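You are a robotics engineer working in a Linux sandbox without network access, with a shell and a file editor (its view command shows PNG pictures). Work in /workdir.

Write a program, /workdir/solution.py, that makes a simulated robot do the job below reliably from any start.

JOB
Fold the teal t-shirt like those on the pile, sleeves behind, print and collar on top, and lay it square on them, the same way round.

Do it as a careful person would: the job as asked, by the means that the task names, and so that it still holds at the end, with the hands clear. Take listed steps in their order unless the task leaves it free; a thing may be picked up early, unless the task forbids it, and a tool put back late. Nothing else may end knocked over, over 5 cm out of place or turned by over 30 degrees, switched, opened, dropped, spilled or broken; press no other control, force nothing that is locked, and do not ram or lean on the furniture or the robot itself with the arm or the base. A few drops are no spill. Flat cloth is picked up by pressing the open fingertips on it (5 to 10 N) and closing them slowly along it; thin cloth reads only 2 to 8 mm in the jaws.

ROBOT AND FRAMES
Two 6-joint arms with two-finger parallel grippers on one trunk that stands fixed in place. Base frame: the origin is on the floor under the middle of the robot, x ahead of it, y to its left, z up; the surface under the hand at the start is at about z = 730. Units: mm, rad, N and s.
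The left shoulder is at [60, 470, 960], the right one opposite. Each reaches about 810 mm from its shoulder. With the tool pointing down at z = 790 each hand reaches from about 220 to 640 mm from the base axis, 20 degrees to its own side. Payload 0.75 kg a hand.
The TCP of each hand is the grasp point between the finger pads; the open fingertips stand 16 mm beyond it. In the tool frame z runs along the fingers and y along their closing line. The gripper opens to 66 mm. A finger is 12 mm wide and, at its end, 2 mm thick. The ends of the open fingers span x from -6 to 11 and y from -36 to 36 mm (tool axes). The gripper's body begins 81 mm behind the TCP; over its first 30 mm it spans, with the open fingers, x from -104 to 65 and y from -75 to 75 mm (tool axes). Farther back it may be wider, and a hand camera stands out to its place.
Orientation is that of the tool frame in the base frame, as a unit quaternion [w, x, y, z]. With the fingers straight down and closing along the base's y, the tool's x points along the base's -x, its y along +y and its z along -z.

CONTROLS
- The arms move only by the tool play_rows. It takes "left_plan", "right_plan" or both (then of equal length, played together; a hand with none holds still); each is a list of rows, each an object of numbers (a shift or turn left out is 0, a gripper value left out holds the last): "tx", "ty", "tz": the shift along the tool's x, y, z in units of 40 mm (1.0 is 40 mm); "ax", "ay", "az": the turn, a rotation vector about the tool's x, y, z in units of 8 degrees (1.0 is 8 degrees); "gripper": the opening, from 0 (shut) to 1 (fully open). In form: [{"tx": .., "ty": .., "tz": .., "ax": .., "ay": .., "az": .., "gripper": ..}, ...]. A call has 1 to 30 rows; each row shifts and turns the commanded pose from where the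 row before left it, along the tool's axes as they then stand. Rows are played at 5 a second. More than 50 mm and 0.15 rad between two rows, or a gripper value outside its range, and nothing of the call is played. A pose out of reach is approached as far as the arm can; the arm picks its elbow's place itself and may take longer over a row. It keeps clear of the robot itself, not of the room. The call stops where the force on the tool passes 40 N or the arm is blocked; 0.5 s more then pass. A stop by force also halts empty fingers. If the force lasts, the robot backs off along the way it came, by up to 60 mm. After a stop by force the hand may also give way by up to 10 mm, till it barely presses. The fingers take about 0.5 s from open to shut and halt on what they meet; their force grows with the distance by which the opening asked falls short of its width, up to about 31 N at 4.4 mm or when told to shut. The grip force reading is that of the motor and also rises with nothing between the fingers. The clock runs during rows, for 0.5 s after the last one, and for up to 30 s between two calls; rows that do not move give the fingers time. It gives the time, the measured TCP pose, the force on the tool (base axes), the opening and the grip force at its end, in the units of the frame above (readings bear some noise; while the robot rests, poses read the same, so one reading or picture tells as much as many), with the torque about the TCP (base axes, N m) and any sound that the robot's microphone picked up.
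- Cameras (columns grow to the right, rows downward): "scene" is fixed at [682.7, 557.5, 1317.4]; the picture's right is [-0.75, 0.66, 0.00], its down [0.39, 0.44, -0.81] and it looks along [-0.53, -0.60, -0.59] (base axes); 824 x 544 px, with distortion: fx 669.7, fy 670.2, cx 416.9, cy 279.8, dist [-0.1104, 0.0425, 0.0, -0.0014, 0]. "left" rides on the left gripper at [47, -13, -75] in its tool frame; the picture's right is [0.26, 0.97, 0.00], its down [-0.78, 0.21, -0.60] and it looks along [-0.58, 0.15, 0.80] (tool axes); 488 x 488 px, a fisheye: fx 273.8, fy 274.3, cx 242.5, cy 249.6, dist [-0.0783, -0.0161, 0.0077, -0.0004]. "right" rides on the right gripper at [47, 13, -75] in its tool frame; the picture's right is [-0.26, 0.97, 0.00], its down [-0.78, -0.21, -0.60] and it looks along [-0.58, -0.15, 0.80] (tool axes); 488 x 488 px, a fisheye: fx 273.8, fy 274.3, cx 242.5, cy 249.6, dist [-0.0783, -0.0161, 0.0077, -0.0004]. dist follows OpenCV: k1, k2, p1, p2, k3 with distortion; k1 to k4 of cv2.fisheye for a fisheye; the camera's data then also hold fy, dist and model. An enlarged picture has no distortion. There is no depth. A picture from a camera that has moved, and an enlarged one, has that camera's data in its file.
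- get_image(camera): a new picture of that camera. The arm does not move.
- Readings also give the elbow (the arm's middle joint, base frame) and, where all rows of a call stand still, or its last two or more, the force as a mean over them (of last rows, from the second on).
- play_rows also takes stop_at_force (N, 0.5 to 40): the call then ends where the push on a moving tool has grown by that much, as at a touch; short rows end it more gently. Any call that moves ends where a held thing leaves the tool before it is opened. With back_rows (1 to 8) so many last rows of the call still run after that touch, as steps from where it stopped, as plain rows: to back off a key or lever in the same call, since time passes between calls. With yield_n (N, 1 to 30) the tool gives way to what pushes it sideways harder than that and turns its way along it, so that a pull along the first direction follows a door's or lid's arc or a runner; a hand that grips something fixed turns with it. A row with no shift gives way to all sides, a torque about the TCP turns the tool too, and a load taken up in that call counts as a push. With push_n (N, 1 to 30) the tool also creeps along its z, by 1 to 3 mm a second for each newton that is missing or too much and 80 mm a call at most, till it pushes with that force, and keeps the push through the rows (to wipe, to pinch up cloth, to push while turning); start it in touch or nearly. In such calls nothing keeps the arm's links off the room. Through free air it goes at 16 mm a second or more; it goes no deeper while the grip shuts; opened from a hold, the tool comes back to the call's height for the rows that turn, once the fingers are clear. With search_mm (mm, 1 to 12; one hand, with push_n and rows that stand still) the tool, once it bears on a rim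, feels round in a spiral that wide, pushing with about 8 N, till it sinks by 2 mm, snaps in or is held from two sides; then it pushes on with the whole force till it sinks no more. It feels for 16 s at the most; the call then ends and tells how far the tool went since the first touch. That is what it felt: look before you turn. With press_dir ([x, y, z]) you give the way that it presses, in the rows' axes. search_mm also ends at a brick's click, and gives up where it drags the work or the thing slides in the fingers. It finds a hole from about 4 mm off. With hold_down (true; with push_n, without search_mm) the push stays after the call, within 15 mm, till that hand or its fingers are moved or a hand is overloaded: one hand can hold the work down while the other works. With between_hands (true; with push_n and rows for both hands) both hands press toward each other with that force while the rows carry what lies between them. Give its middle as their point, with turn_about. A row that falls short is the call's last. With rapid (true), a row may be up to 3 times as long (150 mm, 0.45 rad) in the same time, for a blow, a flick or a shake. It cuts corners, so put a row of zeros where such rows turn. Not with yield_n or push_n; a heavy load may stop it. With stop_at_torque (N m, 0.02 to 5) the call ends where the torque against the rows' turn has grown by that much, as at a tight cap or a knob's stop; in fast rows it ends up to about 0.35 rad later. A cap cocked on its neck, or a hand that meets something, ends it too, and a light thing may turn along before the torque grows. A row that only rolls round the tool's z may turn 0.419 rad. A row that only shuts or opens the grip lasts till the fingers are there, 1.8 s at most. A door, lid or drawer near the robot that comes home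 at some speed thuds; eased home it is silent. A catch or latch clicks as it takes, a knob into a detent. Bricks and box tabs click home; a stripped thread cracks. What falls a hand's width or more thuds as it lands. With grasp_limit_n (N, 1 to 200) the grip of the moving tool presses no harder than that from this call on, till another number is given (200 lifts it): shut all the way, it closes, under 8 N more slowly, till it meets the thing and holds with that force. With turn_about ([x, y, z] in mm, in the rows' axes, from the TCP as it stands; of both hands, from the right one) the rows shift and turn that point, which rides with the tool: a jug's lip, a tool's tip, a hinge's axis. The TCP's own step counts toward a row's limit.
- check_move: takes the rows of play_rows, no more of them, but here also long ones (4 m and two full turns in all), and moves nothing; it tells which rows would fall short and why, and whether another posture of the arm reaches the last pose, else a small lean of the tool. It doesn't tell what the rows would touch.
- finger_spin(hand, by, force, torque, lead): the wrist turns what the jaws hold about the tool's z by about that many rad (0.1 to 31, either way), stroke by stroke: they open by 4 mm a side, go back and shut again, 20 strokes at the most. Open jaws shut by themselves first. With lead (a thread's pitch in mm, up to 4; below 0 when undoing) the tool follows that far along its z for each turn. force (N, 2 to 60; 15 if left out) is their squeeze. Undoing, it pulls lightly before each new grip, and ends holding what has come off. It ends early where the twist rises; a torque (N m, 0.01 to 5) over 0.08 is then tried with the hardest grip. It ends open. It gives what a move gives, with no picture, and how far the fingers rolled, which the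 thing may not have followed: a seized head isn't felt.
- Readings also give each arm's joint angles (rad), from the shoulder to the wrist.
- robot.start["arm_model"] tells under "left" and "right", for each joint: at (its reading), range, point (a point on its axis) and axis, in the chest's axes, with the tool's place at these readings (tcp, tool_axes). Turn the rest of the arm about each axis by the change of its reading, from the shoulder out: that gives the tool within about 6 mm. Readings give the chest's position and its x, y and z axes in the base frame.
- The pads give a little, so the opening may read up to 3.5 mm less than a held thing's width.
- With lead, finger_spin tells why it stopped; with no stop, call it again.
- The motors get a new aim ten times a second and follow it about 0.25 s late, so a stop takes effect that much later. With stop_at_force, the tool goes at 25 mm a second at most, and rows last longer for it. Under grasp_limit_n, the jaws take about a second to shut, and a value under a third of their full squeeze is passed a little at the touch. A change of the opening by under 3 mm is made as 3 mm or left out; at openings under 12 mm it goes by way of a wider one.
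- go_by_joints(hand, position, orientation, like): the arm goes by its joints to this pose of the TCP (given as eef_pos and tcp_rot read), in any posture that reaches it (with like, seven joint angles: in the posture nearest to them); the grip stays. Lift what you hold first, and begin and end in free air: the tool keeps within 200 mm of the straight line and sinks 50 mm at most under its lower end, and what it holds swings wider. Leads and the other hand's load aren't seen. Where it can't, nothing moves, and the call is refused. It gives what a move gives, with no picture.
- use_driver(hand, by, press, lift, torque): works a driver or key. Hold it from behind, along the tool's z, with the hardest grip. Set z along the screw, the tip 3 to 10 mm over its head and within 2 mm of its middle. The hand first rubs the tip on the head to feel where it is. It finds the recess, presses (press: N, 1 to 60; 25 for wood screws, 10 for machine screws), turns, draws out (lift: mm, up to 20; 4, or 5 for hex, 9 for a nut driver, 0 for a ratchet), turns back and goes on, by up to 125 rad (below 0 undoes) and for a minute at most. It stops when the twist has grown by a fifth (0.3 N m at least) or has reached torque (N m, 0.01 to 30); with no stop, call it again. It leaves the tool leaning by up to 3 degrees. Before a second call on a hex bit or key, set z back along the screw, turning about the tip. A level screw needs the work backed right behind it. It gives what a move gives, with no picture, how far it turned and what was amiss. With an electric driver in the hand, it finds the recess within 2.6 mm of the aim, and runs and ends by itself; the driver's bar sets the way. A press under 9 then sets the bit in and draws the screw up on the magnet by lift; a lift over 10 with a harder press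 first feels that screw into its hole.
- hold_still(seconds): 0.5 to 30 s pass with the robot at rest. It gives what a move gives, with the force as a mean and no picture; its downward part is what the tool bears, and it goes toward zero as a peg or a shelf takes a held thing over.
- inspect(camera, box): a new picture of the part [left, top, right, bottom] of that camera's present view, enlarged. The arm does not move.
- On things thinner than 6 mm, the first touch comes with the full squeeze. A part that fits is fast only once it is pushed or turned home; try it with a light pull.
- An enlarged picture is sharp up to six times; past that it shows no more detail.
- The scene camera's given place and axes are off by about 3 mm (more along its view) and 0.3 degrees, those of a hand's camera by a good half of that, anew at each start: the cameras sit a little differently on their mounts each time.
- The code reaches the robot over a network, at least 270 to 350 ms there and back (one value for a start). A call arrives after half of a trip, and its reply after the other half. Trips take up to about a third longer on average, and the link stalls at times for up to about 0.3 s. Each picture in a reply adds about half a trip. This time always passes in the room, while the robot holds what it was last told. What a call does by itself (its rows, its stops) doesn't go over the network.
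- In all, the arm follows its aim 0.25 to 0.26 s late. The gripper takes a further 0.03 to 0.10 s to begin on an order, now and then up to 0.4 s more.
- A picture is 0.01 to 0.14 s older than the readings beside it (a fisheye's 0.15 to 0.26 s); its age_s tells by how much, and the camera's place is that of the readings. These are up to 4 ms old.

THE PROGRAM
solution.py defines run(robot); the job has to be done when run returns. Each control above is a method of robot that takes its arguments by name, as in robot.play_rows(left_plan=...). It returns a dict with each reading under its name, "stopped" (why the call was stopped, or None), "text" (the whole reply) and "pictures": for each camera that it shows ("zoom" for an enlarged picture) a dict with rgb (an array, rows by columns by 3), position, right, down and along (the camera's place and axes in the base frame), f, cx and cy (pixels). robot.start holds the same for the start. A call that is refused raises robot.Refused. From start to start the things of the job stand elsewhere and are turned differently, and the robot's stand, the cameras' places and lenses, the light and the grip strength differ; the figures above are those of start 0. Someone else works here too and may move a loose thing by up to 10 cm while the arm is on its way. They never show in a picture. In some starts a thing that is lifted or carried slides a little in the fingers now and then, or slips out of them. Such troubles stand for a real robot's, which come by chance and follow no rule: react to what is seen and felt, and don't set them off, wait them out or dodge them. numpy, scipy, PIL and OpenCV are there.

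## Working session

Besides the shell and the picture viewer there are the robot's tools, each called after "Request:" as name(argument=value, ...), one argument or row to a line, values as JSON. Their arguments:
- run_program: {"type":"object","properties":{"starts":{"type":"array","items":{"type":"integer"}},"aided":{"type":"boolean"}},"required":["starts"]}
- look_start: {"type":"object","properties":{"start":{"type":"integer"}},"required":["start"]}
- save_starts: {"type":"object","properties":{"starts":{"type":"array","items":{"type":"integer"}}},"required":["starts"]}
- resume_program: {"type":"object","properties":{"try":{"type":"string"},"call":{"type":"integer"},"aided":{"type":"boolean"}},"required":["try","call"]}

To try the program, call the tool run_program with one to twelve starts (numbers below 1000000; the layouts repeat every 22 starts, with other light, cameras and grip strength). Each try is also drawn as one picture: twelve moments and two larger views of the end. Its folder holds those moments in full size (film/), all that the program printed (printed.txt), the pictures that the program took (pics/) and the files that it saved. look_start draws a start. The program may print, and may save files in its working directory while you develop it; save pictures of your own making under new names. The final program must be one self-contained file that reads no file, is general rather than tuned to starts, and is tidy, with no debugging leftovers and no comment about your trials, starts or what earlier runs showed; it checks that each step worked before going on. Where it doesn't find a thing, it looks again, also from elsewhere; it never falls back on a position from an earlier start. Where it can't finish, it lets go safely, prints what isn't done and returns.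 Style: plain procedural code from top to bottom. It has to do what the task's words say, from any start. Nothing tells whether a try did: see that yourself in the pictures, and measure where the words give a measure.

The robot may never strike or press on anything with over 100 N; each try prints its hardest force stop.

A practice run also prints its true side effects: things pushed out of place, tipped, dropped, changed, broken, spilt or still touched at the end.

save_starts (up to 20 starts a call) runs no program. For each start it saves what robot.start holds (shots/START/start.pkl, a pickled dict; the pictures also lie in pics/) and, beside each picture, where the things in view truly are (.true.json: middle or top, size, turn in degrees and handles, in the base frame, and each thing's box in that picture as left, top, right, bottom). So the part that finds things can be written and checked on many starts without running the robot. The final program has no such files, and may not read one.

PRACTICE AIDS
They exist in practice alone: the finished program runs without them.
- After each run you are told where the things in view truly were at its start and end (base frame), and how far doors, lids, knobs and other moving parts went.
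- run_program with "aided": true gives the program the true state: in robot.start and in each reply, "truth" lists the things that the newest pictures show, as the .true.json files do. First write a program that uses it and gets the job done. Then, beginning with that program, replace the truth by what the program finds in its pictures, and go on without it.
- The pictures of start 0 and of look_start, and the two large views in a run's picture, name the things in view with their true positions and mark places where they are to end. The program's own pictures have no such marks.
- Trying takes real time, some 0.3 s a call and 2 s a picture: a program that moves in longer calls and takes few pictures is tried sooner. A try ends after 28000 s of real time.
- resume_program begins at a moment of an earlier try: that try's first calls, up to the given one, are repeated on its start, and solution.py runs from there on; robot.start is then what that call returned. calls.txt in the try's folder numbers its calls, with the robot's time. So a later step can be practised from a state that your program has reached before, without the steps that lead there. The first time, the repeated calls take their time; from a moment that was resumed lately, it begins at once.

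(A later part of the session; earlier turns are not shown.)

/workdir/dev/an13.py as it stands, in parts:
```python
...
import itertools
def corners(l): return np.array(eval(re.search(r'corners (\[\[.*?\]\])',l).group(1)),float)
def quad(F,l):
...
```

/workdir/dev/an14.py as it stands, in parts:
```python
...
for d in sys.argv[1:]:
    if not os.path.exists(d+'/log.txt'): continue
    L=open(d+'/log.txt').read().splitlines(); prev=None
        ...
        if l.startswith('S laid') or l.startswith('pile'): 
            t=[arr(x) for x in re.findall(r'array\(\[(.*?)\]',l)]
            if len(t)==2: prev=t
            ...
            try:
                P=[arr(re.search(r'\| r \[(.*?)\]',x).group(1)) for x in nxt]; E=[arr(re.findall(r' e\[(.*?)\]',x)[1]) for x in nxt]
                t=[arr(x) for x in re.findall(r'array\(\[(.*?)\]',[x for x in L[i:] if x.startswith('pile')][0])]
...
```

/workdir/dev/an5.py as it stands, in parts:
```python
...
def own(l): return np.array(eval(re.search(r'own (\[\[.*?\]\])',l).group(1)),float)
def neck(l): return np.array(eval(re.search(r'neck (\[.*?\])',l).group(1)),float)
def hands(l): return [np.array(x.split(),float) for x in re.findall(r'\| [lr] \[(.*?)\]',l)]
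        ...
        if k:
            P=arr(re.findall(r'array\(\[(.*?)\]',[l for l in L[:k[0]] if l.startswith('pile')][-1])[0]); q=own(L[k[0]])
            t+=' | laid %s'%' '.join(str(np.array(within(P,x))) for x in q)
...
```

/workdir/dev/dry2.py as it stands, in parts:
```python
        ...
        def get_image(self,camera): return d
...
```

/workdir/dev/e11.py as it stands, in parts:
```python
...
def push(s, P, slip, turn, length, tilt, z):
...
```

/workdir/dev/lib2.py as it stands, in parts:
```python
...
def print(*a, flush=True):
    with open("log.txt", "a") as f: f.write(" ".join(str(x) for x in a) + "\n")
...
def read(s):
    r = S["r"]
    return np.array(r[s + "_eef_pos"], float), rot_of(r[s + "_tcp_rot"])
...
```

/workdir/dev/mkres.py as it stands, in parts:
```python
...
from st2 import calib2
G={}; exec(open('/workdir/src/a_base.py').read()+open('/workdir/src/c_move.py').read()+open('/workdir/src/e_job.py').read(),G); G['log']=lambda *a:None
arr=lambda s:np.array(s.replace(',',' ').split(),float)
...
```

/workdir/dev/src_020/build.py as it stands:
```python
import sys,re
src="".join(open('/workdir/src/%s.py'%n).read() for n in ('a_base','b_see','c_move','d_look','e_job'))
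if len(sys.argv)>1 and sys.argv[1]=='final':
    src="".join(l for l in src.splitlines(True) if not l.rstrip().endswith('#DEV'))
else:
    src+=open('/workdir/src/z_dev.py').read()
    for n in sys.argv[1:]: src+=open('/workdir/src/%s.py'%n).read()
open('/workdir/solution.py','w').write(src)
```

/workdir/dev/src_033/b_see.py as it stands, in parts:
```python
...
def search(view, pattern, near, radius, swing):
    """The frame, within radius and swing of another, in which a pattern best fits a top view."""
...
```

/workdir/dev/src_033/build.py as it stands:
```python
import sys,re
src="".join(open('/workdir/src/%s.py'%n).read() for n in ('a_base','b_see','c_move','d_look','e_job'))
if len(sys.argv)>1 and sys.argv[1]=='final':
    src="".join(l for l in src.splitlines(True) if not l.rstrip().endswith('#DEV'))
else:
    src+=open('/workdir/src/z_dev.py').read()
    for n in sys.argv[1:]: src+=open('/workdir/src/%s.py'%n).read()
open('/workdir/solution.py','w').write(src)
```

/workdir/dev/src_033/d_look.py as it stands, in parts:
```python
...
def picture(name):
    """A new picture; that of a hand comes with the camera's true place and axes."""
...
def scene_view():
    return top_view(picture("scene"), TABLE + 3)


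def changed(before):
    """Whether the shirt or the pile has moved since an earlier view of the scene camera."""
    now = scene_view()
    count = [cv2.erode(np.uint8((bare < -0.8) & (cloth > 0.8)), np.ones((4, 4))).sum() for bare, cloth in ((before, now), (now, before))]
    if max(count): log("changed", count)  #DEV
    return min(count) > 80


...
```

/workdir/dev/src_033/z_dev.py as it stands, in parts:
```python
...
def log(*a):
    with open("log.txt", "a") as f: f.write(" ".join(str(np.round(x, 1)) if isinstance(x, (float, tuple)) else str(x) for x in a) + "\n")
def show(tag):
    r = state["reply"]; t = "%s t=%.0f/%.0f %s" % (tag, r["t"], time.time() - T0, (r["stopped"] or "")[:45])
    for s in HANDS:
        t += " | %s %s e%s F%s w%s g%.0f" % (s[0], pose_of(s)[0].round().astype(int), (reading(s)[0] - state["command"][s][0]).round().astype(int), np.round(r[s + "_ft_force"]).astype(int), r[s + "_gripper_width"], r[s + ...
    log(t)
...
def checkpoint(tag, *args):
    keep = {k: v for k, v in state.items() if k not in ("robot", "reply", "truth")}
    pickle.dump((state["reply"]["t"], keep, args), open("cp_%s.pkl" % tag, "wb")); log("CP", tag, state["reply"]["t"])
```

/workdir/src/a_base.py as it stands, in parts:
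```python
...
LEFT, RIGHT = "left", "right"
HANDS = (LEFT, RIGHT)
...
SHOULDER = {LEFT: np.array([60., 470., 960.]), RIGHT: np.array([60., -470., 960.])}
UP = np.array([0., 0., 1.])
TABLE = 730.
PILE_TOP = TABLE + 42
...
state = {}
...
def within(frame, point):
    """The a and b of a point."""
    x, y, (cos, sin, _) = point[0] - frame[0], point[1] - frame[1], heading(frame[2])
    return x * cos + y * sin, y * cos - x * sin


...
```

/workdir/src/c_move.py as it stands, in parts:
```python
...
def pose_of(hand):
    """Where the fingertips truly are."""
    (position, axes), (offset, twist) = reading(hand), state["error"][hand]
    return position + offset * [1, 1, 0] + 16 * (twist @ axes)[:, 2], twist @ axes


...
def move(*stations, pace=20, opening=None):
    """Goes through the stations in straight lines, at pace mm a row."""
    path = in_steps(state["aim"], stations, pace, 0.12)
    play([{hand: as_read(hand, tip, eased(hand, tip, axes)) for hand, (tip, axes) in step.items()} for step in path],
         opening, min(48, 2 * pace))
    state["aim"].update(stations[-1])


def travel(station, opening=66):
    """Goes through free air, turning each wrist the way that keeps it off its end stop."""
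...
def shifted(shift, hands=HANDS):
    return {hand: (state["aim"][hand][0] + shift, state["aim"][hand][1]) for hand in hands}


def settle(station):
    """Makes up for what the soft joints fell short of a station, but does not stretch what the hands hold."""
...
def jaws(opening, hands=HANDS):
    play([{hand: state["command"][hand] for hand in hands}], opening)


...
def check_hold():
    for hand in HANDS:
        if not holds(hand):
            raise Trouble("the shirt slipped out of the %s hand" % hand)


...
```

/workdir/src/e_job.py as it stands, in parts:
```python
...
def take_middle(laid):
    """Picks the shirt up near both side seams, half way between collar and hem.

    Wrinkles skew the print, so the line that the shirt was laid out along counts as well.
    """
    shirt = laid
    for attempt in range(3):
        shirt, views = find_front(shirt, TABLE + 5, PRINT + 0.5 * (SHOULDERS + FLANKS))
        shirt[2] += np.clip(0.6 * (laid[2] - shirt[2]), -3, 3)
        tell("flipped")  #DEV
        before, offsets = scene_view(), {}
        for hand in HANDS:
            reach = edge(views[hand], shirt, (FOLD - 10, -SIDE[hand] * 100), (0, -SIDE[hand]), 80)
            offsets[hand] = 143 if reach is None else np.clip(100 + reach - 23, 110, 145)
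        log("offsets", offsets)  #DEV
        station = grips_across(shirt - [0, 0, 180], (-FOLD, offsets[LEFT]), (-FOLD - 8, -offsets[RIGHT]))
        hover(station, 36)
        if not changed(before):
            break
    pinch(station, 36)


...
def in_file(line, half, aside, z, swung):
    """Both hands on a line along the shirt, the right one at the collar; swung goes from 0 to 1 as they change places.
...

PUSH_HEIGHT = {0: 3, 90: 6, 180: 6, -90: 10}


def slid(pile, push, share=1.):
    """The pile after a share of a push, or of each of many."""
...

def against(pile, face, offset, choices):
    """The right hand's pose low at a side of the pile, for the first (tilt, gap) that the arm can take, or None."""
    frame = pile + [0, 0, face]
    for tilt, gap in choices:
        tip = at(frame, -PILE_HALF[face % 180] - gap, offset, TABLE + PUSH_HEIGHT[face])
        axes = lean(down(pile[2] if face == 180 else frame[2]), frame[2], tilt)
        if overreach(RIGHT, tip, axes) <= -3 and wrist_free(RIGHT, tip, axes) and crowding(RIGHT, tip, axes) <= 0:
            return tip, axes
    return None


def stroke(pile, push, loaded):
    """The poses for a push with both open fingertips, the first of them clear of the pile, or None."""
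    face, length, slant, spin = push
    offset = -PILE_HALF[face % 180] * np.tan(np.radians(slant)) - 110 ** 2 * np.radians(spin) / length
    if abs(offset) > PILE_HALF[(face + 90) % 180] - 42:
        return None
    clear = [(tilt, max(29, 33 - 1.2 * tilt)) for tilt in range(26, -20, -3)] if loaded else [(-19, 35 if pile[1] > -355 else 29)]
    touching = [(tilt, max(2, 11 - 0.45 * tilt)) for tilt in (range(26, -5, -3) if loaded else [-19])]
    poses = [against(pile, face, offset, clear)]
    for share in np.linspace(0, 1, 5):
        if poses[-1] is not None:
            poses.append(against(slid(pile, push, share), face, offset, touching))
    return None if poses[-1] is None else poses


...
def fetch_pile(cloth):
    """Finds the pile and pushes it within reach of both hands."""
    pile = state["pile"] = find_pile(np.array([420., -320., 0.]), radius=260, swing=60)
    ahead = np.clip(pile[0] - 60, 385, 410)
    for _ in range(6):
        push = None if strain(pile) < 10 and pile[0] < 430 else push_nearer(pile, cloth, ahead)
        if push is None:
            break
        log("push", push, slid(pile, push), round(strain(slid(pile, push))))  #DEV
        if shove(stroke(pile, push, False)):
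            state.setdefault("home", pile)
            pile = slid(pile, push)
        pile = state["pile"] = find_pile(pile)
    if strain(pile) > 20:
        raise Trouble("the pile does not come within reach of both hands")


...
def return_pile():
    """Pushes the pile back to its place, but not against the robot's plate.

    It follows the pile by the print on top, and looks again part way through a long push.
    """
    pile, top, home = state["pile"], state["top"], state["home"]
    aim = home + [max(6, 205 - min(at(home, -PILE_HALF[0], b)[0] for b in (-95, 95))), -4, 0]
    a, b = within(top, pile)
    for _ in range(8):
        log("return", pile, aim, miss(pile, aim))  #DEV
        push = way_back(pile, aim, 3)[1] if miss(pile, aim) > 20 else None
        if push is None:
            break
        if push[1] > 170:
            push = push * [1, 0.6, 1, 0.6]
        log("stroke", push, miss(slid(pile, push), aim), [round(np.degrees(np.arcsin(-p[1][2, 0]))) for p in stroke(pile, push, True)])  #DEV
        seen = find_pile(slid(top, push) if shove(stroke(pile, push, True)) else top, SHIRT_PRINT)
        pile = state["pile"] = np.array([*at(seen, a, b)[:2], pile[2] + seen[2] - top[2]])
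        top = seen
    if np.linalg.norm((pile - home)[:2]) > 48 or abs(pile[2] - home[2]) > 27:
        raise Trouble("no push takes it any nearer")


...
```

```bash
cd /workdir/dev; cat > an15.py <<'E'
import re,sys,numpy as np,os
G={}; exec(open('/workdir/src/a_base.py').read()+open('/workdir/src/c_move.py').read()+open('/workdir/src/e_job.py').read(),G); G['log']=lambda *a:None
at,slid,heading=G['at'],G['slid'],G['heading']
arr=lambda s:np.array(s.replace(',',' ').split(),float)
rows=[]
for d in sys.argv[1:]:
    L=open(d+'/log.txt').read().splitlines()
    for i,l in enumerate(L):
        if l.startswith('return'): pile=arr(re.search(r'\[(.*?)\]',l).group(1))
        if l.startswith('stroke'):
            p,tl=[arr(x) for x in re.findall(r'\[(.*?)\]',l)]
            nxt=[x for x in L[i+1:i+14] if x.startswith(('down','pushed'))][:3]
            if len(nxt)<3: continue
            P=[arr(re.search(r'\| r \[(.*?)\]',x).group(1)) for x in nxt]; E=[arr(re.findall(r' e\[(.*?)\]',x)[1]) for x in nxt]
            face,length,slant,spin=p; off=-G['PILE_HALF'][face%180]*np.tan(np.radians(slant))-110**2*np.radians(spin)/length
            Q=[]
            for s,t in zip(np.linspace(0,1,5),np.abs(tl[1:])):
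                fr=slid(pile,p,s)+[0,0,face]; tip=at(fr,-G['PILE_HALF'][face%180]-max(2,11-.45*t),off,740)
                w=tip-216*(heading(fr[2])*np.sin(np.radians(t))-G['UP']*np.cos(np.radians(t)))-G['SHOULDER']['right']
                r=np.hypot(*w[:2]); sp=np.hypot(r,w[2]); el=np.arctan2(w[2],r); h=np.arccos(min(sp/606,1)); Q.append((r,np.degrees(el+h),np.degrees(el-h)))
            Q=np.array(Q); rows.append((face,d.split('/')[-1].replace('start',''),np.diff(Q[:,0]).round(),np.diff(Q[:,1]).round(1),E[0][2],E[1][2]))
np.set_printoptions(precision=1,suppress=True,formatter={'float':'{:5.1f}'.format})
for r in sorted(rows,key=lambda r:(r[0],r[2][-1])):
    if r[2][-1]>-22: print('%4d %s dr %s dsh %s e %3d %3d'%r)
E
python3 an15.py ../runs/033_* ../runs/034_* ../runs/041_*
```

```text
 -90 034_166 dr [-11.0 -20.0 -20.0 -20.0] dsh [  2.4   4.6   3.9   3.4] e   6  -8
 -90 033_151 dr [-22.0 -21.0 -20.0 -19.0] dsh [  3.1   2.8   2.5   2.2] e   8  -4
 -90 041_199 dr [-21.0 -21.0 -20.0 -19.0] dsh [  2.9   2.7   2.5   2.3] e  -4  -5
 -90 033_139 dr [-22.0 -21.0 -19.0 -18.0] dsh [  3.0   2.6   2.3   2.1] e   7  -5
 -90 034_167 dr [-19.0 -19.0 -18.0 -17.0] dsh [  2.9   2.6   2.4   2.1] e   6  -6
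 -90 034_168 dr [-20.0 -19.0 -18.0 -17.0] dsh [  2.8   2.5   2.3   2.0] e   3  -5
 -90 041_206 dr [ -1.0  -3.0 -12.0 -14.0] dsh [ -0.0   0.4   3.2   3.3] e   6   8
 -90 033_141 dr [-17.0 -16.0 -15.0 -13.0] dsh [  3.1   2.7   2.3   1.9] e   5  -6
 -90 041_208 dr [-19.0 -17.0 -15.0 -12.0] dsh [  3.5   2.8   2.3   1.8] e  -5  -6
 -90 033_140 dr [ -7.0  -8.0 -10.0 -11.0] dsh [  1.9   2.1   2.2   2.3] e  11  -4
 -90 034_166 dr [ -5.0  -7.0  -9.0 -11.0] dsh [  1.2   1.6   2.0   2.3] e   5  -7
 -90 033_153 dr [ -5.0  -7.0  -8.0 -10.0] dsh [  1.5   1.7   1.9   2.1] e   5  -4
 -90 034_175 dr [  0.0  -8.0  -9.0 -10.0] dsh [ -0.6   2.0   2.1   2.3] e   8   7
 -90 034_184 dr [ -6.0  -7.0  -9.0 -10.0] dsh [  1.6   1.8   2.0   2.1] e  13  -4
 -90 033_149 dr [ -5.0  -6.0  -8.0  -9.0] dsh [  1.3   1.6   1.8   2.0] e   5  -7
 -90 033_162 dr [  1.0  -6.0  -7.0  -9.0] dsh [ -0.9   1.6   1.8   2.0] e   9  11
 -90 041_201 dr [ -8.0  -8.0  -7.0  -7.0] dsh [  1.3   1.2   1.1   1.0] e  -1  -1
 -90 041_209 dr [  3.0  -3.0   2.0  -4.0] dsh [ -1.3   0.7  -1.0   1.2] e   3  -7
 -90 033_135 dr [  2.0   1.0   1.0   0.0] dsh [ -0.3  -0.2  -0.1  -0.0] e  10   1
 -90 033_143 dr [  0.0   1.0   1.0   2.0] dsh [ -0.1  -0.1  -0.2  -0.2] e   4  -5
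 -90 041_198 dr [  8.0   7.0   6.0   5.0] dsh [ -1.4  -1.2  -1.1  -0.8] e   1  12
 -90 041_207 dr [  8.0   7.0   6.0   6.0] dsh [ -1.1  -1.1  -1.0  -0.9] e  -2  10
 -90 033_142 dr [  8.0   8.0   8.0   7.0] dsh [ -1.2  -1.1  -1.1  -1.1] e   6   7
 -90 034_157 dr [ 15.0  13.0  11.0   9.0] dsh [ -2.3  -2.1  -1.9  -1.6] e   6   4
   0 034_157 dr [ -1.0   8.0   8.0  -1.0] dsh [ -0.1  -0.8  -0.8  -0.3] e   4   3
   0 033_143 dr [ 12.0   2.0  12.0   3.0] dsh [ -1.2  -0.5  -1.3  -0.7] e   0  -1
   0 033_135 dr [ 14.0   5.0  14.0   5.0] dsh [ -1.4  -0.9  -1.4  -1.0] e   6   5
   0 041_202 dr [ 19.0  10.0  10.0  11.0] dsh [ -1.9  -1.3  -1.4  -1.6] e   0   1
   0 041_209 dr [ 19.0  10.0  11.0  11.0] dsh [ -2.0  -1.4  -1.6  -1.8] e   2   2
   0 041_201 dr [ 10.0  10.0   3.0  12.0] dsh [ -1.3  -1.4  -1.4  -1.9] e   6   7
   0 034_158 dr [ 20.0  11.0  12.0  13.0] dsh [ -2.0  -1.4  -1.6  -1.8] e   4   4
   0 034_175 dr [ 17.0  19.0  21.0  14.0] dsh [ -1.5  -1.7  -2.0  -2.2] e   5   2
   0 033_153 dr [ 18.0  20.0  22.0  15.0] dsh [ -1.5  -1.8  -2.0  -2.3] e   6   5
   0 033_149 dr [ 14.0   8.0  17.0  18.0] dsh [ -1.5  -1.2  -1.7  -1.8] e   4   3
   0 041_206 dr [ 14.0  19.0  14.0  19.0] dsh [ -2.1  -1.8  -2.1  -1.9] e   5   4
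   0 033_140 dr [ 22.0  22.0  27.0  26.0] dsh [ -2.9  -3.0  -2.5  -2.6] e  10  17
   0 034_184 dr [ 22.0  17.0  27.0  27.0] dsh [ -2.9  -3.4  -2.6  -2.7] e   7   8
   0 033_162 dr [ 23.0  23.0  28.0  28.0] dsh [ -3.0  -3.1  -2.7  -2.9] e  10  17
 180 041_204 dr [-15.0 -15.0 -15.0 -15.0] dsh [  3.8   3.3   2.9   2.7] e  -4  -5
```

```bash
cd /workdir/dev; cat mont2.py; grep -v "^  print\|^   press" ../runs/041_start198/log.txt | sed -n '/^CP side/,/^CP return/p' | cut -c1-250; ls ../runs/041_start198/pics/*.png | xargs -n1 basename | tr '\n' ' '; grep -n "get_image\|inspect" ../runs/041_start198/calls.txt | cut -c1-60 | sed -n 25,60p
```

```text
import glob,cv2,numpy as np,sys
d=sorted(glob.glob('/workdir/runs/*'))[-1]
print(d); print(''.join(l for l in open(d+'/log.txt') if l.startswith(('F ','stroke','SHORT','STOP'))))
f=sorted(glob.glob(d+'/pics/*_left.png'))[-12:]
ims=[cv2.resize(cv2.imread(x),(366,366)) for x in f]
while len(ims)%4: ims.append(ims[0]*0)
cv2.imwrite('/workdir/pics/m.png',np.vstack([np.hstack(ims[i:i+4]) for i in range(0,len(ims),4)]))
CP side 136.9
pile [ 379.6 -163.2    1.8] [array([ 383., -159.,    2.]), array([ 400., -178.,    0.])]
front [404.7 167.5 180.8]
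T half top 762.0 corners [[507, 338], [320, 322], [334, 15], [511, 24]] own [[337, 13, 732], [320, 322, 732], [413, 360, 731], [370, 8, 747]] neck [304.0, 165.0, 733.0] open 0.5
fold 41.0 cloth to y -108.0
shut t=167/769  | l [504  61 735] e[ 9 -2 15] F[ 6 -5 10] w6.3 g20 | r [343  68 735] e[ 9 14 26] F[ 2  5 13] w5.6 g23
hung t=174/832  | l [ 507   82 1094] e[  4  -4 -16] F[ 24 -22  15] w5.5 g33 | r [ 343   88 1093] e[  2   5 -17] F[10 34 11] w5.5 g22
turned t=183/923  | l [ 291 -102 1147] e[ 7  5 -2] F[-2 16 -8] w4.6 g33 | r [ 446 -104 1147] e[-1  6 -9] F[17 19 18] w5.0 g21
T turned top 1169.0 corners [[442, -47], [263, -107], [318, -177], [514, -108]] own [[457, -88, 1108], [453, -58, 908], [434, -128, 828], [367, -85, 1031]] neck [491.0, -107.0, 1086.0] open 0.1
CP lay 183.2
laid t=196/1056  | l [293 -79 786] e[  6   7 -17] F[ 5 -8 -7] w4.5 g32 | r [447 -83 795] e[-3  7  6] F[3 4 4] w5.0 g22
T laid top 822.0 corners [[499, -89], [259, -83], [284, -245], [468, -239]] own [[457, -106, 776], [431, -156, 784], [425, -154, 772], [378, -172, 792]] neck [490.0, -142.0, 776.0] open 0.3
pat t=213/1111  | l [330 329 998] e[ 0 -1 -2] F[ 9 -5  1] w65.9 g0 | r [310 -94 788] e[ 4  5 11] F[3 4 6] w40.0 g0
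pat t=218/1128  | l [330 329 998] e[ 0 -1 -2] F[ 6 -5  0] w65.9 g0 | r [381 -91 788] e[ 3  6 10] F[3 4 6] w40.0 g0
pat t=223/1146  | l [330 330 999] e[ 0 -1 -1] F[ 5 -3  0] w65.9 g0 | r [446 -89 788] e[ 2  6 11] F[4 4 4] w40.0 g0
pat t=229/1166  | l [330 330 999] e[ 0  0 -1] F[ 5 -3 -1] w65.9 g0 | r [ 451 -220  787] e[ 3  7 10] F[3 2 6] w40.0 g0
pat t=234/1185  | l [329 330 999] e[-1  0 -1] F[ 4 -4 -1] w65.9 g0 | r [ 387 -222  789] e[ 5  7 12] F[4 2 7] w39.9 g0
pat t=239/1207  | l [ 330  330 1000] e[0 0 0] F[ 4 -2 -2] w65.9 g0 | r [ 315 -223  789] e[ 5  8 12] F[3 3 7] w39.9 g0
pat t=244/1224  | l [ 329  330 1000] e[-1  0  0] F[ 3 -2 -1] w65.9 g0 | r [ 313 -158  789] e[ 6  7 12] F[3 2 5] w40.0 g0
pile [ 391.6 -170.3   10.9] [array([ 383., -159.,    2.]), array([ 400., -178.,    0.])]
packet [11.8 -7.5] 9.1
T laid top 805.0 corners [[451, -56], [258, -83], [282, -252], [505, -202]] own [[451, -111, 773], [430, -156, 783], [424, -154, 772], [378, -172, 792]] neck [485.0, -149.0, 773.0] open 0.3
S laid pile [array([ 383., -159.,    2.]), array([ 400., -178.,    0.])]
CP return 254.5
000_left.png 000_right.png 000_scene.png 003_left.png 005_right.png 006_scene.png 007_scene.png 008_scene.png 010_scene.png 025_left.png 026_right.png 027_scene.png 028_scene.png 029_scene.png 031_scene.png 050_left.png 051_right.png 052_scene.png 053_scene.png 054_scene.png 056_scene.png 078_left.png 080_right.png 081_scene.png 082_scene.png 087_right.png 088_scene.png 089_scene.png 091_scene.png 100_right.png 101_scene.png 104_right.png 105_scene.png 106_scene.png 109_left.png 110_right.png 111_scene.png 112_scene.png 115_scene.png 134_scene.png 139_scene.png 173_right.png 174_scene.png 177_zoom.png 178_right.png 179_scene.png 180_zoom.png 181_scene.png 184_scene.png 193_right.png 194_scene.png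 195_scene.png 197_scene.png 206_right.png 207_scene.png 210_zoom.png 211_right.png 212_scene.png 214_right.png 215_scene.png 74:74 122.9 s get_image
76:76 125.2 s get_image
84:84 137.2 s get_image
85:85 137.7 s get_image
88:88 140.9 s get_image
89:89 141.4 s get_image
90:90 142.0 s get_image
93:93 145.9 s get_image
94:94 146.4 s get_image
95:95 146.8 s get_image
96:96 147.5 s get_image
99:99 154.1 s get_image
115:115 183.5 s get_image
119:119 196.3 s get_image
149:149 249.8 s get_image
150:150 250.2 s get_image
153:153 254.8 s inspect
154:154 255.2 s get_image
155:155 255.7 s get_image
156:156 256.2 s inspect
157:157 257.9 s get_image
160:160 266.2 s get_image
168:168 282.2 s get_image
169:169 282.7 s get_image
170:170 283.4 s get_image
172:172 289.3 s get_image
180:180 305.7 s get_image
181:181 306.2 s get_image
184:184 310.2 s inspect
185:185 310.7 s get_image
186:186 311.2 s get_image
188:188 314.9 s get_image
189:189 315.3 s get_image
```

```bash
cd /workdir/runs/041_start198/pics; python3 - <<'E'
import cv2,numpy as np
r=lambda f:cv2.imread(f)
a=[cv2.resize(r('109_left.png'),(490,490)),cv2.resize(r('110_right.png'),(490,490)),cv2.resize(r('134_scene.png')[60:400,150:520],(520,490))]
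b=[cv2.resize(r('139_scene.png')[150:400,150:440],(490,490)),cv2.resize(r('177_zoom.png'),(490,490)),cv2.resize(r('180_zoom.png'),(520,490))]
cv2.imwrite('/workdir/pics/m.png',np.vstack([np.hstack(a),np.hstack(b)]))
E
```

```text
(no output)
```

View /workdir/pics/m.png

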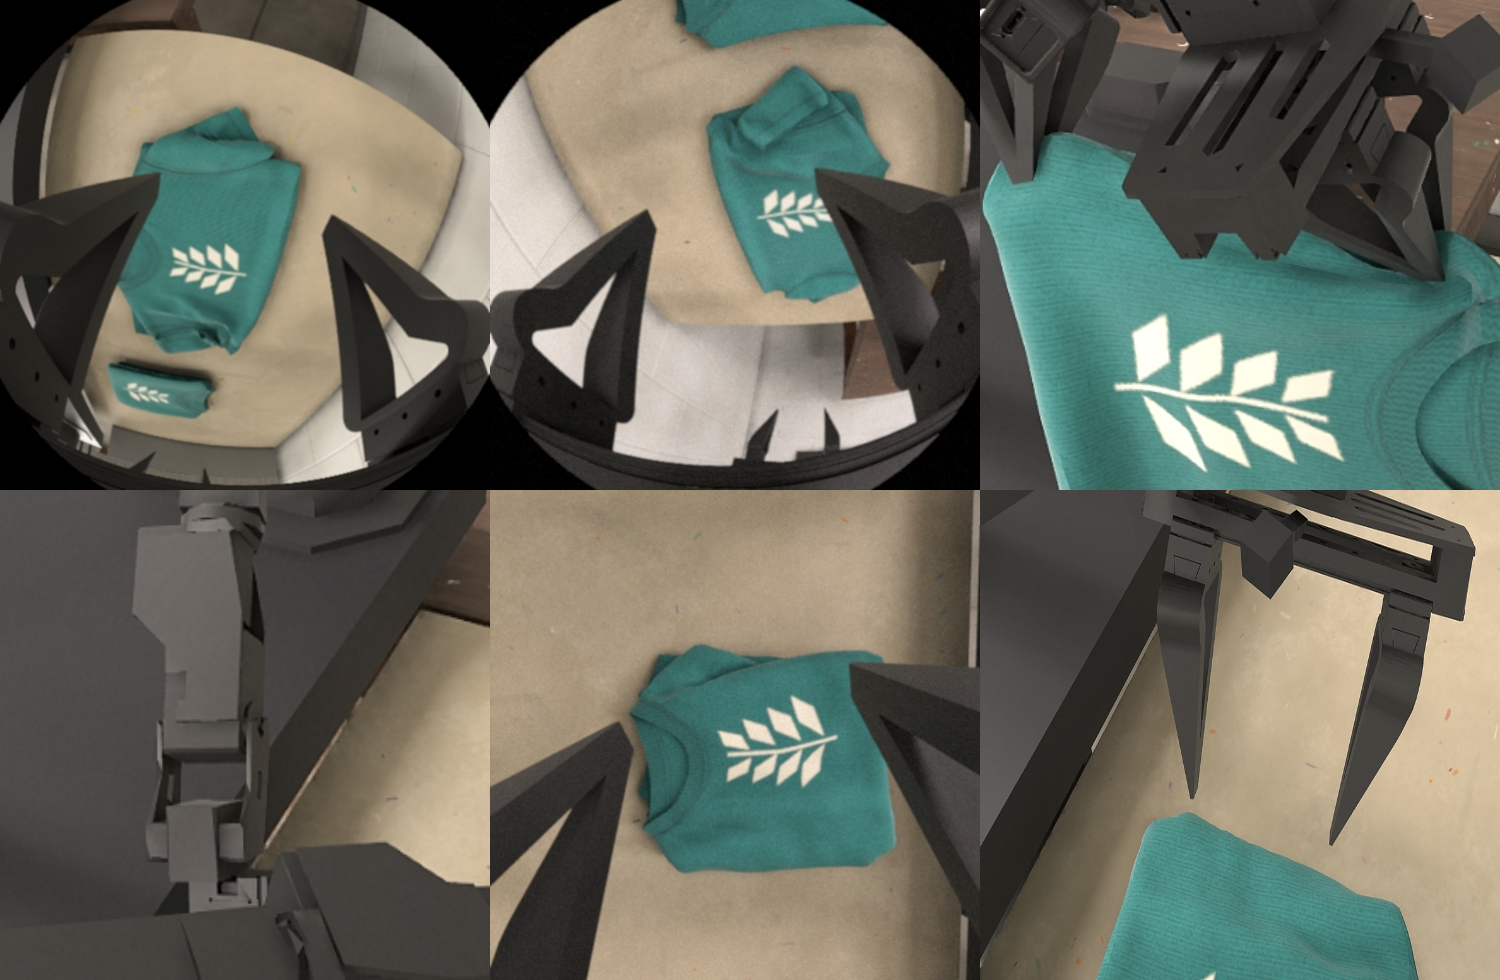

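```bash
cd /workdir/dev; sed -n 1,12p an5.py; cat > an16.py <<'E'
exec(open('an5.py').read().split('for d in sys.argv')[0])
def corners(l): return np.array(eval(re.search(r'corners (\[\[.*?\]\])',l).group(1)),float)
def quad(F,l):
    ab=np.array([within(F,q) for q in corners(l)]); return [ab[np.argmax(ab@np.array(w))] for w in ((-1,1),(1,1),(-1,-1),(1,-1))]
f=lambda *v:' '.join('%4.0f'%x for x in np.hstack(v)); R=[]
print('run     | hang: hemB a b dz   slvB a b dz    neck a b dz  | nearB     farB      hemB      slvB     neck | print')
for d in sys.argv[1:]:
    L=open(d+'/log.txt').read().splitlines()
    try:
        k=[k for k,l in enumerate(L) if l.startswith('turned')][0]
        S=arr(re.findall(r'array\(\[(.*?)\]',[l for l in L if l.startswith('S laid')][0])[0]); T=[l for l in L[k:] if l.startswith('T laid')]
        H=np.array(hands(L[k])); m=H.mean(0); F=np.r_[m[:2],S[2]-3]; o=own(L[k+1]); n=neck(L[k+1])
        hg=[np.r_[within(F,p),m[2]-p[2]] for p in (o[1],o[2],n)]
        q2=quad(S,T[-1]); o2=[np.array(within(S,p)) for p in own(T[-1])]; n2=np.array(within(S,neck(T[-1])))
        pr=arr(re.search(r'\[(.*?)\]',[l for l in L if l.startswith('pile')][len([l for l in L[:k] if l.startswith('pile')])]).group(1)); pr=np.r_[within(S,pr),pr[2]-S[2]]
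        print(d.split('/')[-1].replace('start','').ljust(7),'|',f(*hg),'|',f(q2[2],q2[3],o2[1],o2[2],n2),'|',f(pr)); R.append(np.hstack([*hg,q2[2],q2[3],o2[1],o2[2],n2,pr]))
    except Exception as e: print(d,repr(e))
R=np.array(R); print('mean     ',f(R.mean(0))); print('sd       ',f(R.std(0)))
C=np.corrcoef(R.T); 
for j,nm in ((10,'nearB b'),(12,'farB b'),(14,'hemB b'),(17,'neck a'),(18,'neck b'),(20,'print b'),(21,'print yaw')): print(nm.ljust(9),f(100*C[j]))
E
python3 an16.py ../runs/033_* ../runs/034_* ../runs/041_*
```

```text
import sys,re,glob,numpy as np
exec(open('/workdir/src/a_base.py').read())
np.set_printoptions(precision=0,suppress=True,linewidth=200)
def own(l): return np.array(eval(re.search(r'own (\[\[.*?\]\])',l).group(1)),float)
def neck(l): return np.array(eval(re.search(r'neck (\[.*?\])',l).group(1)),float)
def hands(l): return [np.array(x.split(),float) for x in re.findall(r'\| [lr] \[(.*?)\]',l)]
def arr(s): return np.array(s.replace(',',' ').split(),float)
for d in sys.argv[1:]:
    L=open(d+'/log.txt').read().splitlines()
    try:
        i=max(k for k,l in enumerate(L) if l.startswith('T flipped')); F=arr(re.search(r'\[(.*?)\]',[l for l in L[:i] if l.startswith('front')][-1]).group(1))
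        o=own(L[i]); sh=hands([l for l in L[i:] if l.startswith('shut')][0])
run     | hang: hemB a b dz   slvB a b dz    neck a b dz  | nearB     farB      hemB      slvB     neck | print
033_135 |  145   29  202   72  -29  315  127   -5   57 |  -61 -112  125  -60   98  -10   59    0  111   -6 |   14  -16    4
033_138 |  115   53  223   75  -16  311  121    6   50 | -103  -88  107  -84   73   16   45    3  104    3 |    9   -6    8
033_139 |  114   39  224   42  -28  318  116   -5   66 | -112  -84   96  -91   85  -27   19    7   97   -5 |    2   -6    0
033_140 |  133   11  236   59  -31  318  118  -25   60 | -105  -77   99  -86   85   22   39  -10  102    2 |   -3   -7    3
033_141 |   98   42  222   42  -19  312  110    3   57 | -112  -88   73 -100   70  -25   19   10   96    9 |   -6    4    0
033_142 |  145    5  232   78  -13  324  126  -10   64 | -109  -66  111  -81   99    6   39   13  100  -11 |   -4  -21    2
033_143 |  116   25  234   68  -11  318  122   -5   58 |  -80  -53  107  -73   86   15   54   16  110    8 |   21    4    4
033_147 |   96   40  227   44  -32  322  117   -4   69 | -104  -87   84 -107   72  -12   27    4   98  -10 |   -2  -10   -0
033_149 |  130   27  231   87   -5  311  127   -5   48 |  -88  -81   95 -108   95   -2   59   17  113    7 |    9   -6    4
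033_151 |  114   34  238   53  -24  324  115  -12   66 |  -95  -81  113  -83   94   13   49   11  111   -2 |   11  -15    5
033_153 |  100    8  240   45  -31  316  115  -16   60 | -118  -86   93  -98   66   -0   20   -8  104   -9 |    4   -7   -1
033_162 |  155   25  206  103  -21  308  127   -7   44 |  -93  -70  118  -68   96   23   55   -8  110   11 |   15   -5    6
034_156 |   97   22  236   57  -25  314  121    5   60 |  -96 -106  101 -105   73  -30   33    6  111    4 |   16   -3    2
034_157 |  103   20  234   61  -42  315  117  -40   56 |  -95 -120  108 -106   81  -58   38  -22  112   -1 |   16  -11    5
034_158 |  111   29  245   70  -37  320  122   -5   64 |  -98  -80  106  -87   75   25   52   -5  103  -16 |    7  -21    3
034_160 |   97   38  228   49  -30  320  123  -16   66 | -100  -92  101  -96   78  -22   36   -3  110   -5 |   17   -3   -0
034_166 |   99   38  236   66  -26  317  128   -6   61 | -120  -89   86 -107   53   -5   35    3  103    2 |    9   -5   -1
034_167 |   81   16  256   28  -51  318  109  -14   72 | -117  -85   86  -98   67   12   43  -10   87   -1 |  -11  -11    8
034_168 |   81   11  254   45  -18  322  116  -16   66 | -106  -71  107  -85   54   25   38    9  107   -8 |   19  -16    4
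034_170 |   92   34  238   71  -31  319  133  -15   62 | -111  -88  100 -106   65  -20   43   13  110    0 |   14   -9    3
034_172 |   93   23  254   44  -28  328  119  -17   75 |  -84  -79  114  -94   96   10   76    8  121    4 |   27   -5    7
034_174 |   70   49  232   53  -19  314  119   -8   58 |  -88 -120  104  -90   39    0   34   13  110   10 |   13    4    3
034_175 |  106   38  222   72  -34  311  130  -18   55 | -103  -82  107 -103   55    2   43  -20  115   -6 |   17  -14    1
034_184 |  114   30  237   67  -28  317  123   -4   61 | -108  -77   90  -72   60   25   27    1   94    3 |    2    1    2
041_198 |   84   46  239   66  -24  319  123   -2   61 | -104  -89  120  -47   47    1   41    4  102    6 |    8  -12    9
041_199 |   90   38  238   61  -20  320  128   -5   62 | -125  -87   92 -104   58   -6   23   12  103   -6 |    5  -10   -2
041_200 |   85   17  252   36  -27  320  115   -0   68 | -117  -76   92  -90   57   19   25    7   92  -11 |   -5  -16   -0
041_201 |  102    8  242   70  -28  318  116  -11   57 | -114  -91   89 -103   63  -14   61    4   99   -2 |    6  -16    6
041_202 |  104   25  240   69  -35  318  130  -13   66 | -103  -87  111  -89   59   26   64   -9  113    0 |   18  -10    5
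041_203 |  116   32  217   63   -2  314  115    7   54 | -108  -90   92  -99   78  -15   24   28  100    1 |    6   -8    1
041_204 |  118   48  224   99  -11  312  128   -5   48 | -102  -76  112  -79   75   19   57    4  105    8 |   13   -6    6
041_205 |  103   34  232   55  -22  324  128    1   72 | -106  -84  107  -83   71   19   39   14  107  -12 |    8  -20    3
041_206 |  116   23  245   80  -27  316  124   -1   58 | -125  -68   81 -101   65   -1   32    2   97   -5 |   -9   -4    2
041_207 |   80   40  239   45  -29  313  110    4   59 | -120  -97   78 -111   49   -5   10   -6   96   -8 |   -2  -12   -0
041_208 |   65   61  236   60  -12  319  123    5   63 |  -98  -80  106  -84   54   27   58    7  105   -3 |   15  -15    5
041_209 |  114   41  233   86  -18  312  133    1   53 | -104  -88   88 -104   67  -10   35   -1  106    1 |    6   -8    4
mean       105   31  234   62  -25  317  122   -7   60 -104  -85  100  -91   71    1   40    3  104   -1    8   -9    3
sd          20   13   12   17   10    4    6    9    7   13   13   12   14   16   19   15   10    7    7    9    7    3
nearB b     27  -23   22   19   28   23   11   13    8  -19  100    0   23   23   62   17   21  -16   -7  -12   -4    6
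farB b      29    8  -24   24   18   10   12   11   -5   44   23   69  100   18   49   32    7    5   19   19  -10   46
hemB b       6   -2   24   16   16   18   14   18   12    5   62   30   49   -7  100   37    4   -5   -4    3  -21   31
neck a      14    8  -19   33   15    1   49  -34  -15   65  -16   64    5   29   -5   59   -3  100   24   89    5   23
neck b      11   27  -26   34   35  -50    9    7  -53   30   -7   11   19    6   -4   27   15   24  100   29   72   43
print b     -2   23  -17    2   18  -41   -6    9  -32    8   -4  -29  -10   -5  -21  -19   11    5   72    8  100  -12
print yaw    8    3   11   31   -3   -3    6  -12  -14   38    6   54   46   16   31   71  -12   23   43   31  -12  100
```

```bash
cd /workdir; for v in 016 018 020 033; do echo == $v; grep -n -A9 "def fold_onto_pile" dev/src_$v/e_job.py | cut -c1-230; grep -A1 "^TO_AND_FRO" dev/src_$v/e_job.py; done; cat src/z_lay2.py src/z_film.py; ls runs | sed 's/_start.*//' | uniq -c | tr '\n' ' '; grep -n -A14 "^def shove" dev/src_033/e_job.py
```

```text
== 016
81:def fold_onto_pile(shirt, fold, pile):
82-    """Hangs the doubled shirt by one side line, swings it round and lays it on the pile with both sides under."""
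83-    grips = {RIGHT: COLLAR - 40, LEFT: min(fold + 16, COLLAR - 200)}
84-    half = (grips[RIGHT] - grips[LEFT]) / 2
85-    middle = grips[RIGHT] - half
86-    start = np.array([*at(shirt, middle, PANEL)[:2], shirt[2]])
87-    end = np.array([*at(pile, middle - (fold + COLLAR) / 2 - 2, 0)[:2], pile[2] + 360])
88-    station = in_file(start, half, 0, TABLE + 2, 0)
89-    travel({hand: (tip + [0, SIDE[hand] * 120, 170], down(shirt[2] - (180 if hand == RIGHT else 310)))
90-            for hand, (tip, axes) in station.items()}, 48)
== 018
131:def fold_onto_pile(start, end):
132-    """Hangs the doubled shirt from that line, swings it round and lays it on the pile with both sides under."""
133-    half = half_span() + 1
134-    top = PILE_TOP + 375
135-    move(*[in_file(start, half, -aside, TABLE + height, 0) for aside, height in ((30, 60), (40, 200), (20, 380))], pace=18, opening=0)
136-    show("hung")  #DEV
137-    check_hold()
138-    move(*[in_file(start + (end - start) * share, half, 60 * share, top, share) for share in np.linspace(0, 1, 9)[1:]])
139-    settle(in_file(end, half, 60, top, 1))
140-    show("turned"); tell("turned")  #DEV
== 020
131:def fold_onto_pile(start, end):
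132-    """Hangs the doubled shirt from that line, swings it round and lays it on the pile with both sides under."""
133-    half = half_span() + 1
134-    top = PILE_TOP + 375
135-    move(*[in_file(start, half, -aside, TABLE + height, 0) for aside, height in ((30, 60), (40, 200), (20, 380))], pace=18, opening=0)
136-    show("hung")  #DEV
137-    check_hold()
138-    move(*[in_file(start + (end - start) * share, half, 60 * share, top, share) for share in np.linspace(0, 1, 9)[1:]])
139-    settle(in_file(end, half, 60, top, 1))
140-    show("turned"); tell("turned")  #DEV
== 033
153:def fold_onto_pile(end, half):
154-    """Lays the hanging shirt on the pile to and fro, so that both of its sides come to lie under its front."""
155-    checkpoint("lay", end, half)  #DEV
156-    stations = [{hand: in_file(end, half, aside, PILE_TOP + height, 1)[hand] for hand, (aside, height) in zip(HANDS, points)}
157-                for points in TO_AND_FRO]
158-    laid = stations[-1]
159-    move(*stations, pace=12)
160-    settle(laid)
161-    show("laid"); tell("laid")  #DEV
162-    check_hold()
TO_AND_FRO = [((36, 335), (38, 335)), ((3, 266), (-5, 280)), ((-65, 238), (-68, 236)), ((-99, 186), (-110, 188)),
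              ((-92, 168), (-101, 170)), ((31, 62), (30, 62)), ((78, 22), (78, 22))]

def run(robot):
    end, half = resume(robot); log("pile", state["pile"], [state["pile"]])
    stations = [{hand: in_file(end, half, aside, PILE_TOP + height, 1)[hand] for hand, (aside, height) in zip(HANDS, points)} for points in TO_AND_FRO]
    path = in_steps(state["aim"], stations, 12, 0.12)
    for i in range(0, len(path), 4):
        move(*path[i:i + 4], pace=13); picture("left"); log("F", i, *[np.r_[within(state["pile"], pose_of(h)[0]), pose_of(h)[0][2] - PILE_TOP].round() for h in HANDS])
    settle(stations[-1]); picture("left")

import sys
FILM = {"fold_in_half": 3, "fold_onto_pile": 3}
_move = move
def snap(tag, p, r):
    c = state["robot"].start["pictures"]["scene"]; d = p - c["position"]; z = d @ c["along"]
    u, v, k = c["f"] * (d @ c["right"]) / z + c["cx"], c["f"] * (d @ c["down"]) / z + c["cy"], c["f"] * r / z
    box = [max(0, u - k), max(0, v - 0.8 * k), min(823, u + k), min(543, v + 0.8 * k)]
    rep = state["robot"].inspect(camera="scene", box=[int(x) for x in box])
    t = [a for a in rep.get("truth", []) if a["name"] == "teal t-shirt"]
    log("F", tag, [pose_of(h)[0].round().astype(int).tolist() for h in HANDS], *([np.array(t[0]["own_corners"], int).tolist(), t[0]["neck"]] if t else []))
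def move(*stations, pace=20, opening=None):
    who = sys._getframe(1).f_code.co_name
    if who not in FILM or pace > 15: return _move(*stations, pace=pace, opening=opening)
    path = in_steps(state["aim"], stations, pace, 0.12); n = FILM[who]
    p = np.array([340, 170, 820.]) if who == "fold_in_half" else np.r_[state["pile"][:2], 840]
    if not state.get(who): state[who] = 1; snap(who, p, 250 if who == "fold_in_half" else 200)
    for i in range(0, len(path), n):
        _move(*path[i:i + n], pace=pace + 1, opening=opening); snap(who, p, 250 if who == "fold_in_half" else 200)
def return_pile(): pass
      1 003       1 004       2 005       8 006       6 007       4 008       8 009      11 010       6 011       8 012       8 013       8 014       8 015       8 016       8 017       8 018       8 019       4 020       8 021       1 022       1 023       1 024       1 025       1 026       1 027       1 028       1 029       1 030       1 031      12 032      12 033      12 034       1 035       1 036       1 037       1 038       1 039       1 040      12 041 214:def shove(poses):
215-    """Comes down beside the pile, pushes and goes up again; tells whether the pile was still there to be pushed."""
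216-    before, (tip, axes) = scene_view(), poses[0]
217-    travel({RIGHT: (tip + 150 * UP, axes)})
218-    if changed(before):
219-        return False
220-    move({RIGHT: (tip + 25 * UP, axes)}, pace=30)
221-    move({RIGHT: poses[0]}, pace=10)
222-    show("down")  #DEV
223-    move(*[{RIGHT: pose} for pose in poses[1:]], pace=10)
224-    show("pushed")  #DEV
225-    move(shifted((poses[-1][0] - pose_of(RIGHT)[0]) * [1, 1, 0], [RIGHT]))
226-    show("pushed")  #DEV
227-    back = 12 * poses[-1][1][:, 0] * [1, 1, 0]
228-    move(shifted(back + 5 * UP, [RIGHT]), shifted(2 * back + 160 * UP, [RIGHT]), pace=25)
```

```bash
cd /workdir/src; python3 - <<'E'
s=open('e_job.py').read()
s=s.replace("PUSH_HEIGHT = {0: 3, 90: 6, 180: 6, -90: 10}\n\n\n","\n")
s=s.replace('''def against(pile, face, offset, choices):''','''def against(pile, face, offset, height, choices):''')
s=s.replace("offset, TABLE + PUSH_HEIGHT[face])","offset, TABLE + height)")
s=s.replace('''    poses = [against(pile, face, offset, clear)]''','''    height = 2 if loaded else 6
    poses = [against(pile, face, offset, height, clear)]''')
s=s.replace("against(slid(pile, push, share), face, offset, touching)","against(slid(pile, push, share), face, offset, height, touching)")
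old=s[s.index("def shove(poses):"):s.index('''    show("pushed")  #DEV
    move(shifted((poses''')]
new='''def trimmed(poses):
    """Raises the poses that the arm reaches by bending: its friction holds the hand low then, and high as it stretches."""
    spans = [np.linalg.norm((tip - 216 * axes[:, 2] - SHOULDER[RIGHT])[:2]) for tip, axes in poses]
    rises = np.interp(-np.diff(spans, prepend=spans[0]), [2, 10], [0, 7])
    return [(tip + rise * UP, axes) for (tip, axes), rise in zip(poses, rises)]


def shove(poses, pace):
    """Comes down beside the pile, pushes and goes up again; tells whether the pile was still there to be pushed."""
    before, (tip, axes) = scene_view(), poses[0]
    travel({RIGHT: (tip + 150 * UP, axes)})
    if changed(before):
        return False
    move({RIGHT: (tip + 25 * UP, axes)}, pace=30)
    move({RIGHT: poses[0]}, {RIGHT: poses[1]}, pace=10)
    show("down")  #DEV
    move(*[{RIGHT: pose} for pose in poses[2:]], pace=pace)
'''
s=s.replace(old,new)
s=s.replace("if shove(stroke(pile, push, False)):","if shove(stroke(pile, push, False), 10):")
s=s.replace("if shove(stroke(pile, push, True)) else top","if shove(trimmed(stroke(pile, push, True)), 42) else top")
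s=s.replace('''    It follows the pile by the print on top, and looks again part way through a long push.
''','''    The pushes are brisk, since the shirt creeps for as long as the pile slides.
    It follows the pile by the print on top, and looks again part way through a long push.
''')
open('e_job.py','w').write(s)
E
cat > z_multi.py <<'E'

def both(R, L=None): return list(zip(L or R, R))
BACK = [(30, 62), (78, 22)]
R0 = [(44, 335), (1, 280), (-62, 236), (-104, 188), (-95, 170)]; L0 = [(42, 335), (5, 266), (-62, 238), (-93, 186), (-86, 168)]
VARS = {
 "base": (both(R0 + BACK, L0 + BACK), 12),
 "fast": (both(R0 + BACK, L0 + BACK), 26),
 "long": (both([(110, 335), (75, 262), (45, 240)] + R0[2:] + BACK, [(110, 335), (75, 262), (45, 240)] + L0[2:] + BACK), 12),
 "steep": (both([(44, 335), (8, 278), (-35, 228), (-82, 170), (-72, 150)] + BACK), 12),
 "low": (both([(150, 320), (110, 235), (70, 212), (-100, 204), (-106, 186), (-96, 168)] + BACK), 12),
 "arc": (both(R0 + [(-40, 150), (20, 105), (60, 55), (78, 22)], L0 + [(-40, 150), (20, 105), (60, 55), (78, 22)]), 12),
 "flat": (both(R0[:4] + [(-95, 150), (-40, 80), (30, 45), (78, 22)], L0[:4] + [(-88, 150), (-40, 80), (30, 45), (78, 22)]), 12),
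}
REPEAT = 2
def shape(tag):
    rep = state["robot"].get_image(camera="scene"); S = state["pile"]
    t = [a for a in rep.get("truth", []) if a["name"] == "teal t-shirt"]
    s = sorted([(a["centre"][2], np.r_[a["centre"][:2], a["yaw"] + 90]) for a in rep.get("truth", []) if a["name"].startswith("folded")], key=lambda v: -v[0])
    if s and s[0][0] > 755: S = s[0][1]
    if t:
        t = t[0]; ab = np.array([within(S, q) for q in t["corners"]])
        log("V", tag, np.hstack([*[ab[np.argmax(ab @ np.array(w))] for w in ((-1, 1), (1, 1), (-1, -1), (1, -1))], *[within(S, p) for p in t["own_corners"][1:3]], within(S, t["neck"]),
            *[np.r_[within(S, pose_of(h)[0]), pose_of(h)[0][2] - PILE_TOP] for h in HANDS], S - state["pile"]]).round().astype(int).tolist())
_fold = fold_onto_pile
def fold_onto_pile(end, half):
    checkpoint("multi", end, half)
    rng = np.random.default_rng(int(abs(end[0]) * 1000))
    for name in [n for _ in range(REPEAT) for n in rng.permutation(list(VARS))]:
        way, pace = VARS[name]
        stations = [{hand: in_file(end, half, aside, PILE_TOP + height, 1)[hand] for hand, (aside, height) in zip(HANDS, points)} for points in way]
        move(*stations, pace=pace); settle(stations[-1]); shape(name); picture("right"); check_hold()
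        move(*[in_file(end, half, b, PILE_TOP + h, 1) for b, h in ((50, 130), (30, 300), (60, 375))], pace=28); jaws(0)
    _fold(end, half)
E
python3 build.py z_multi; cd ../dev; cat pl.sh; python3 plan.py 0 0 0 3 8 16 > /tmp/plan0.txt 2>&1; tail -20 /tmp/plan0.txt | cut -c1-200
```

```text
cat /tmp/plan?.txt | python3 -c "
import sys,re,numpy as np
T=[]
for l in sys.stdin:
    v=np.array(re.findall(r'\[([^\]]*)\]',l)[-1].split(),float); T+=[min(map(int,re.findall(r' t(-?\d+)',l)))]
    if np.hypot(*v[:2])>30 or abs(v[2])>18: print(l.strip())
print(np.unique(T,return_counts=True))
"
0 (444, -310, 2)  (90,160,24,-6) -> [ 382 -163   -4] s-9 | (-90,90,0,27) t26 (-90,70,6,-14) t26 (0,30,6,-6) t5 [7 0 1] cpu 2
3 (484, -367, -7)  (180,70,0,3) (90,200,6,0) -> [ 408 -160   -4] s-3 | (-90,60,0,18) t23 (-90,120,0,-24) t26 (0,80,-6,0) t8 [10  5 -3] cpu 5
8 (506, -344, -29)  (180,100,0,24) (90,150,12,0) -> [ 392 -166   -5] s-4 | (-90,60,0,18) t26 (-90,90,0,-18) t26 (0,110,0,-22) t20 [ 2 -2  2] cpu 6
16 (359, -337, 32)  (90,160,-12,-38) -> [ 357 -177   -6] s-6 | (-90,160,-6,32) t26 [ 8  0 -6] cpu 1
```

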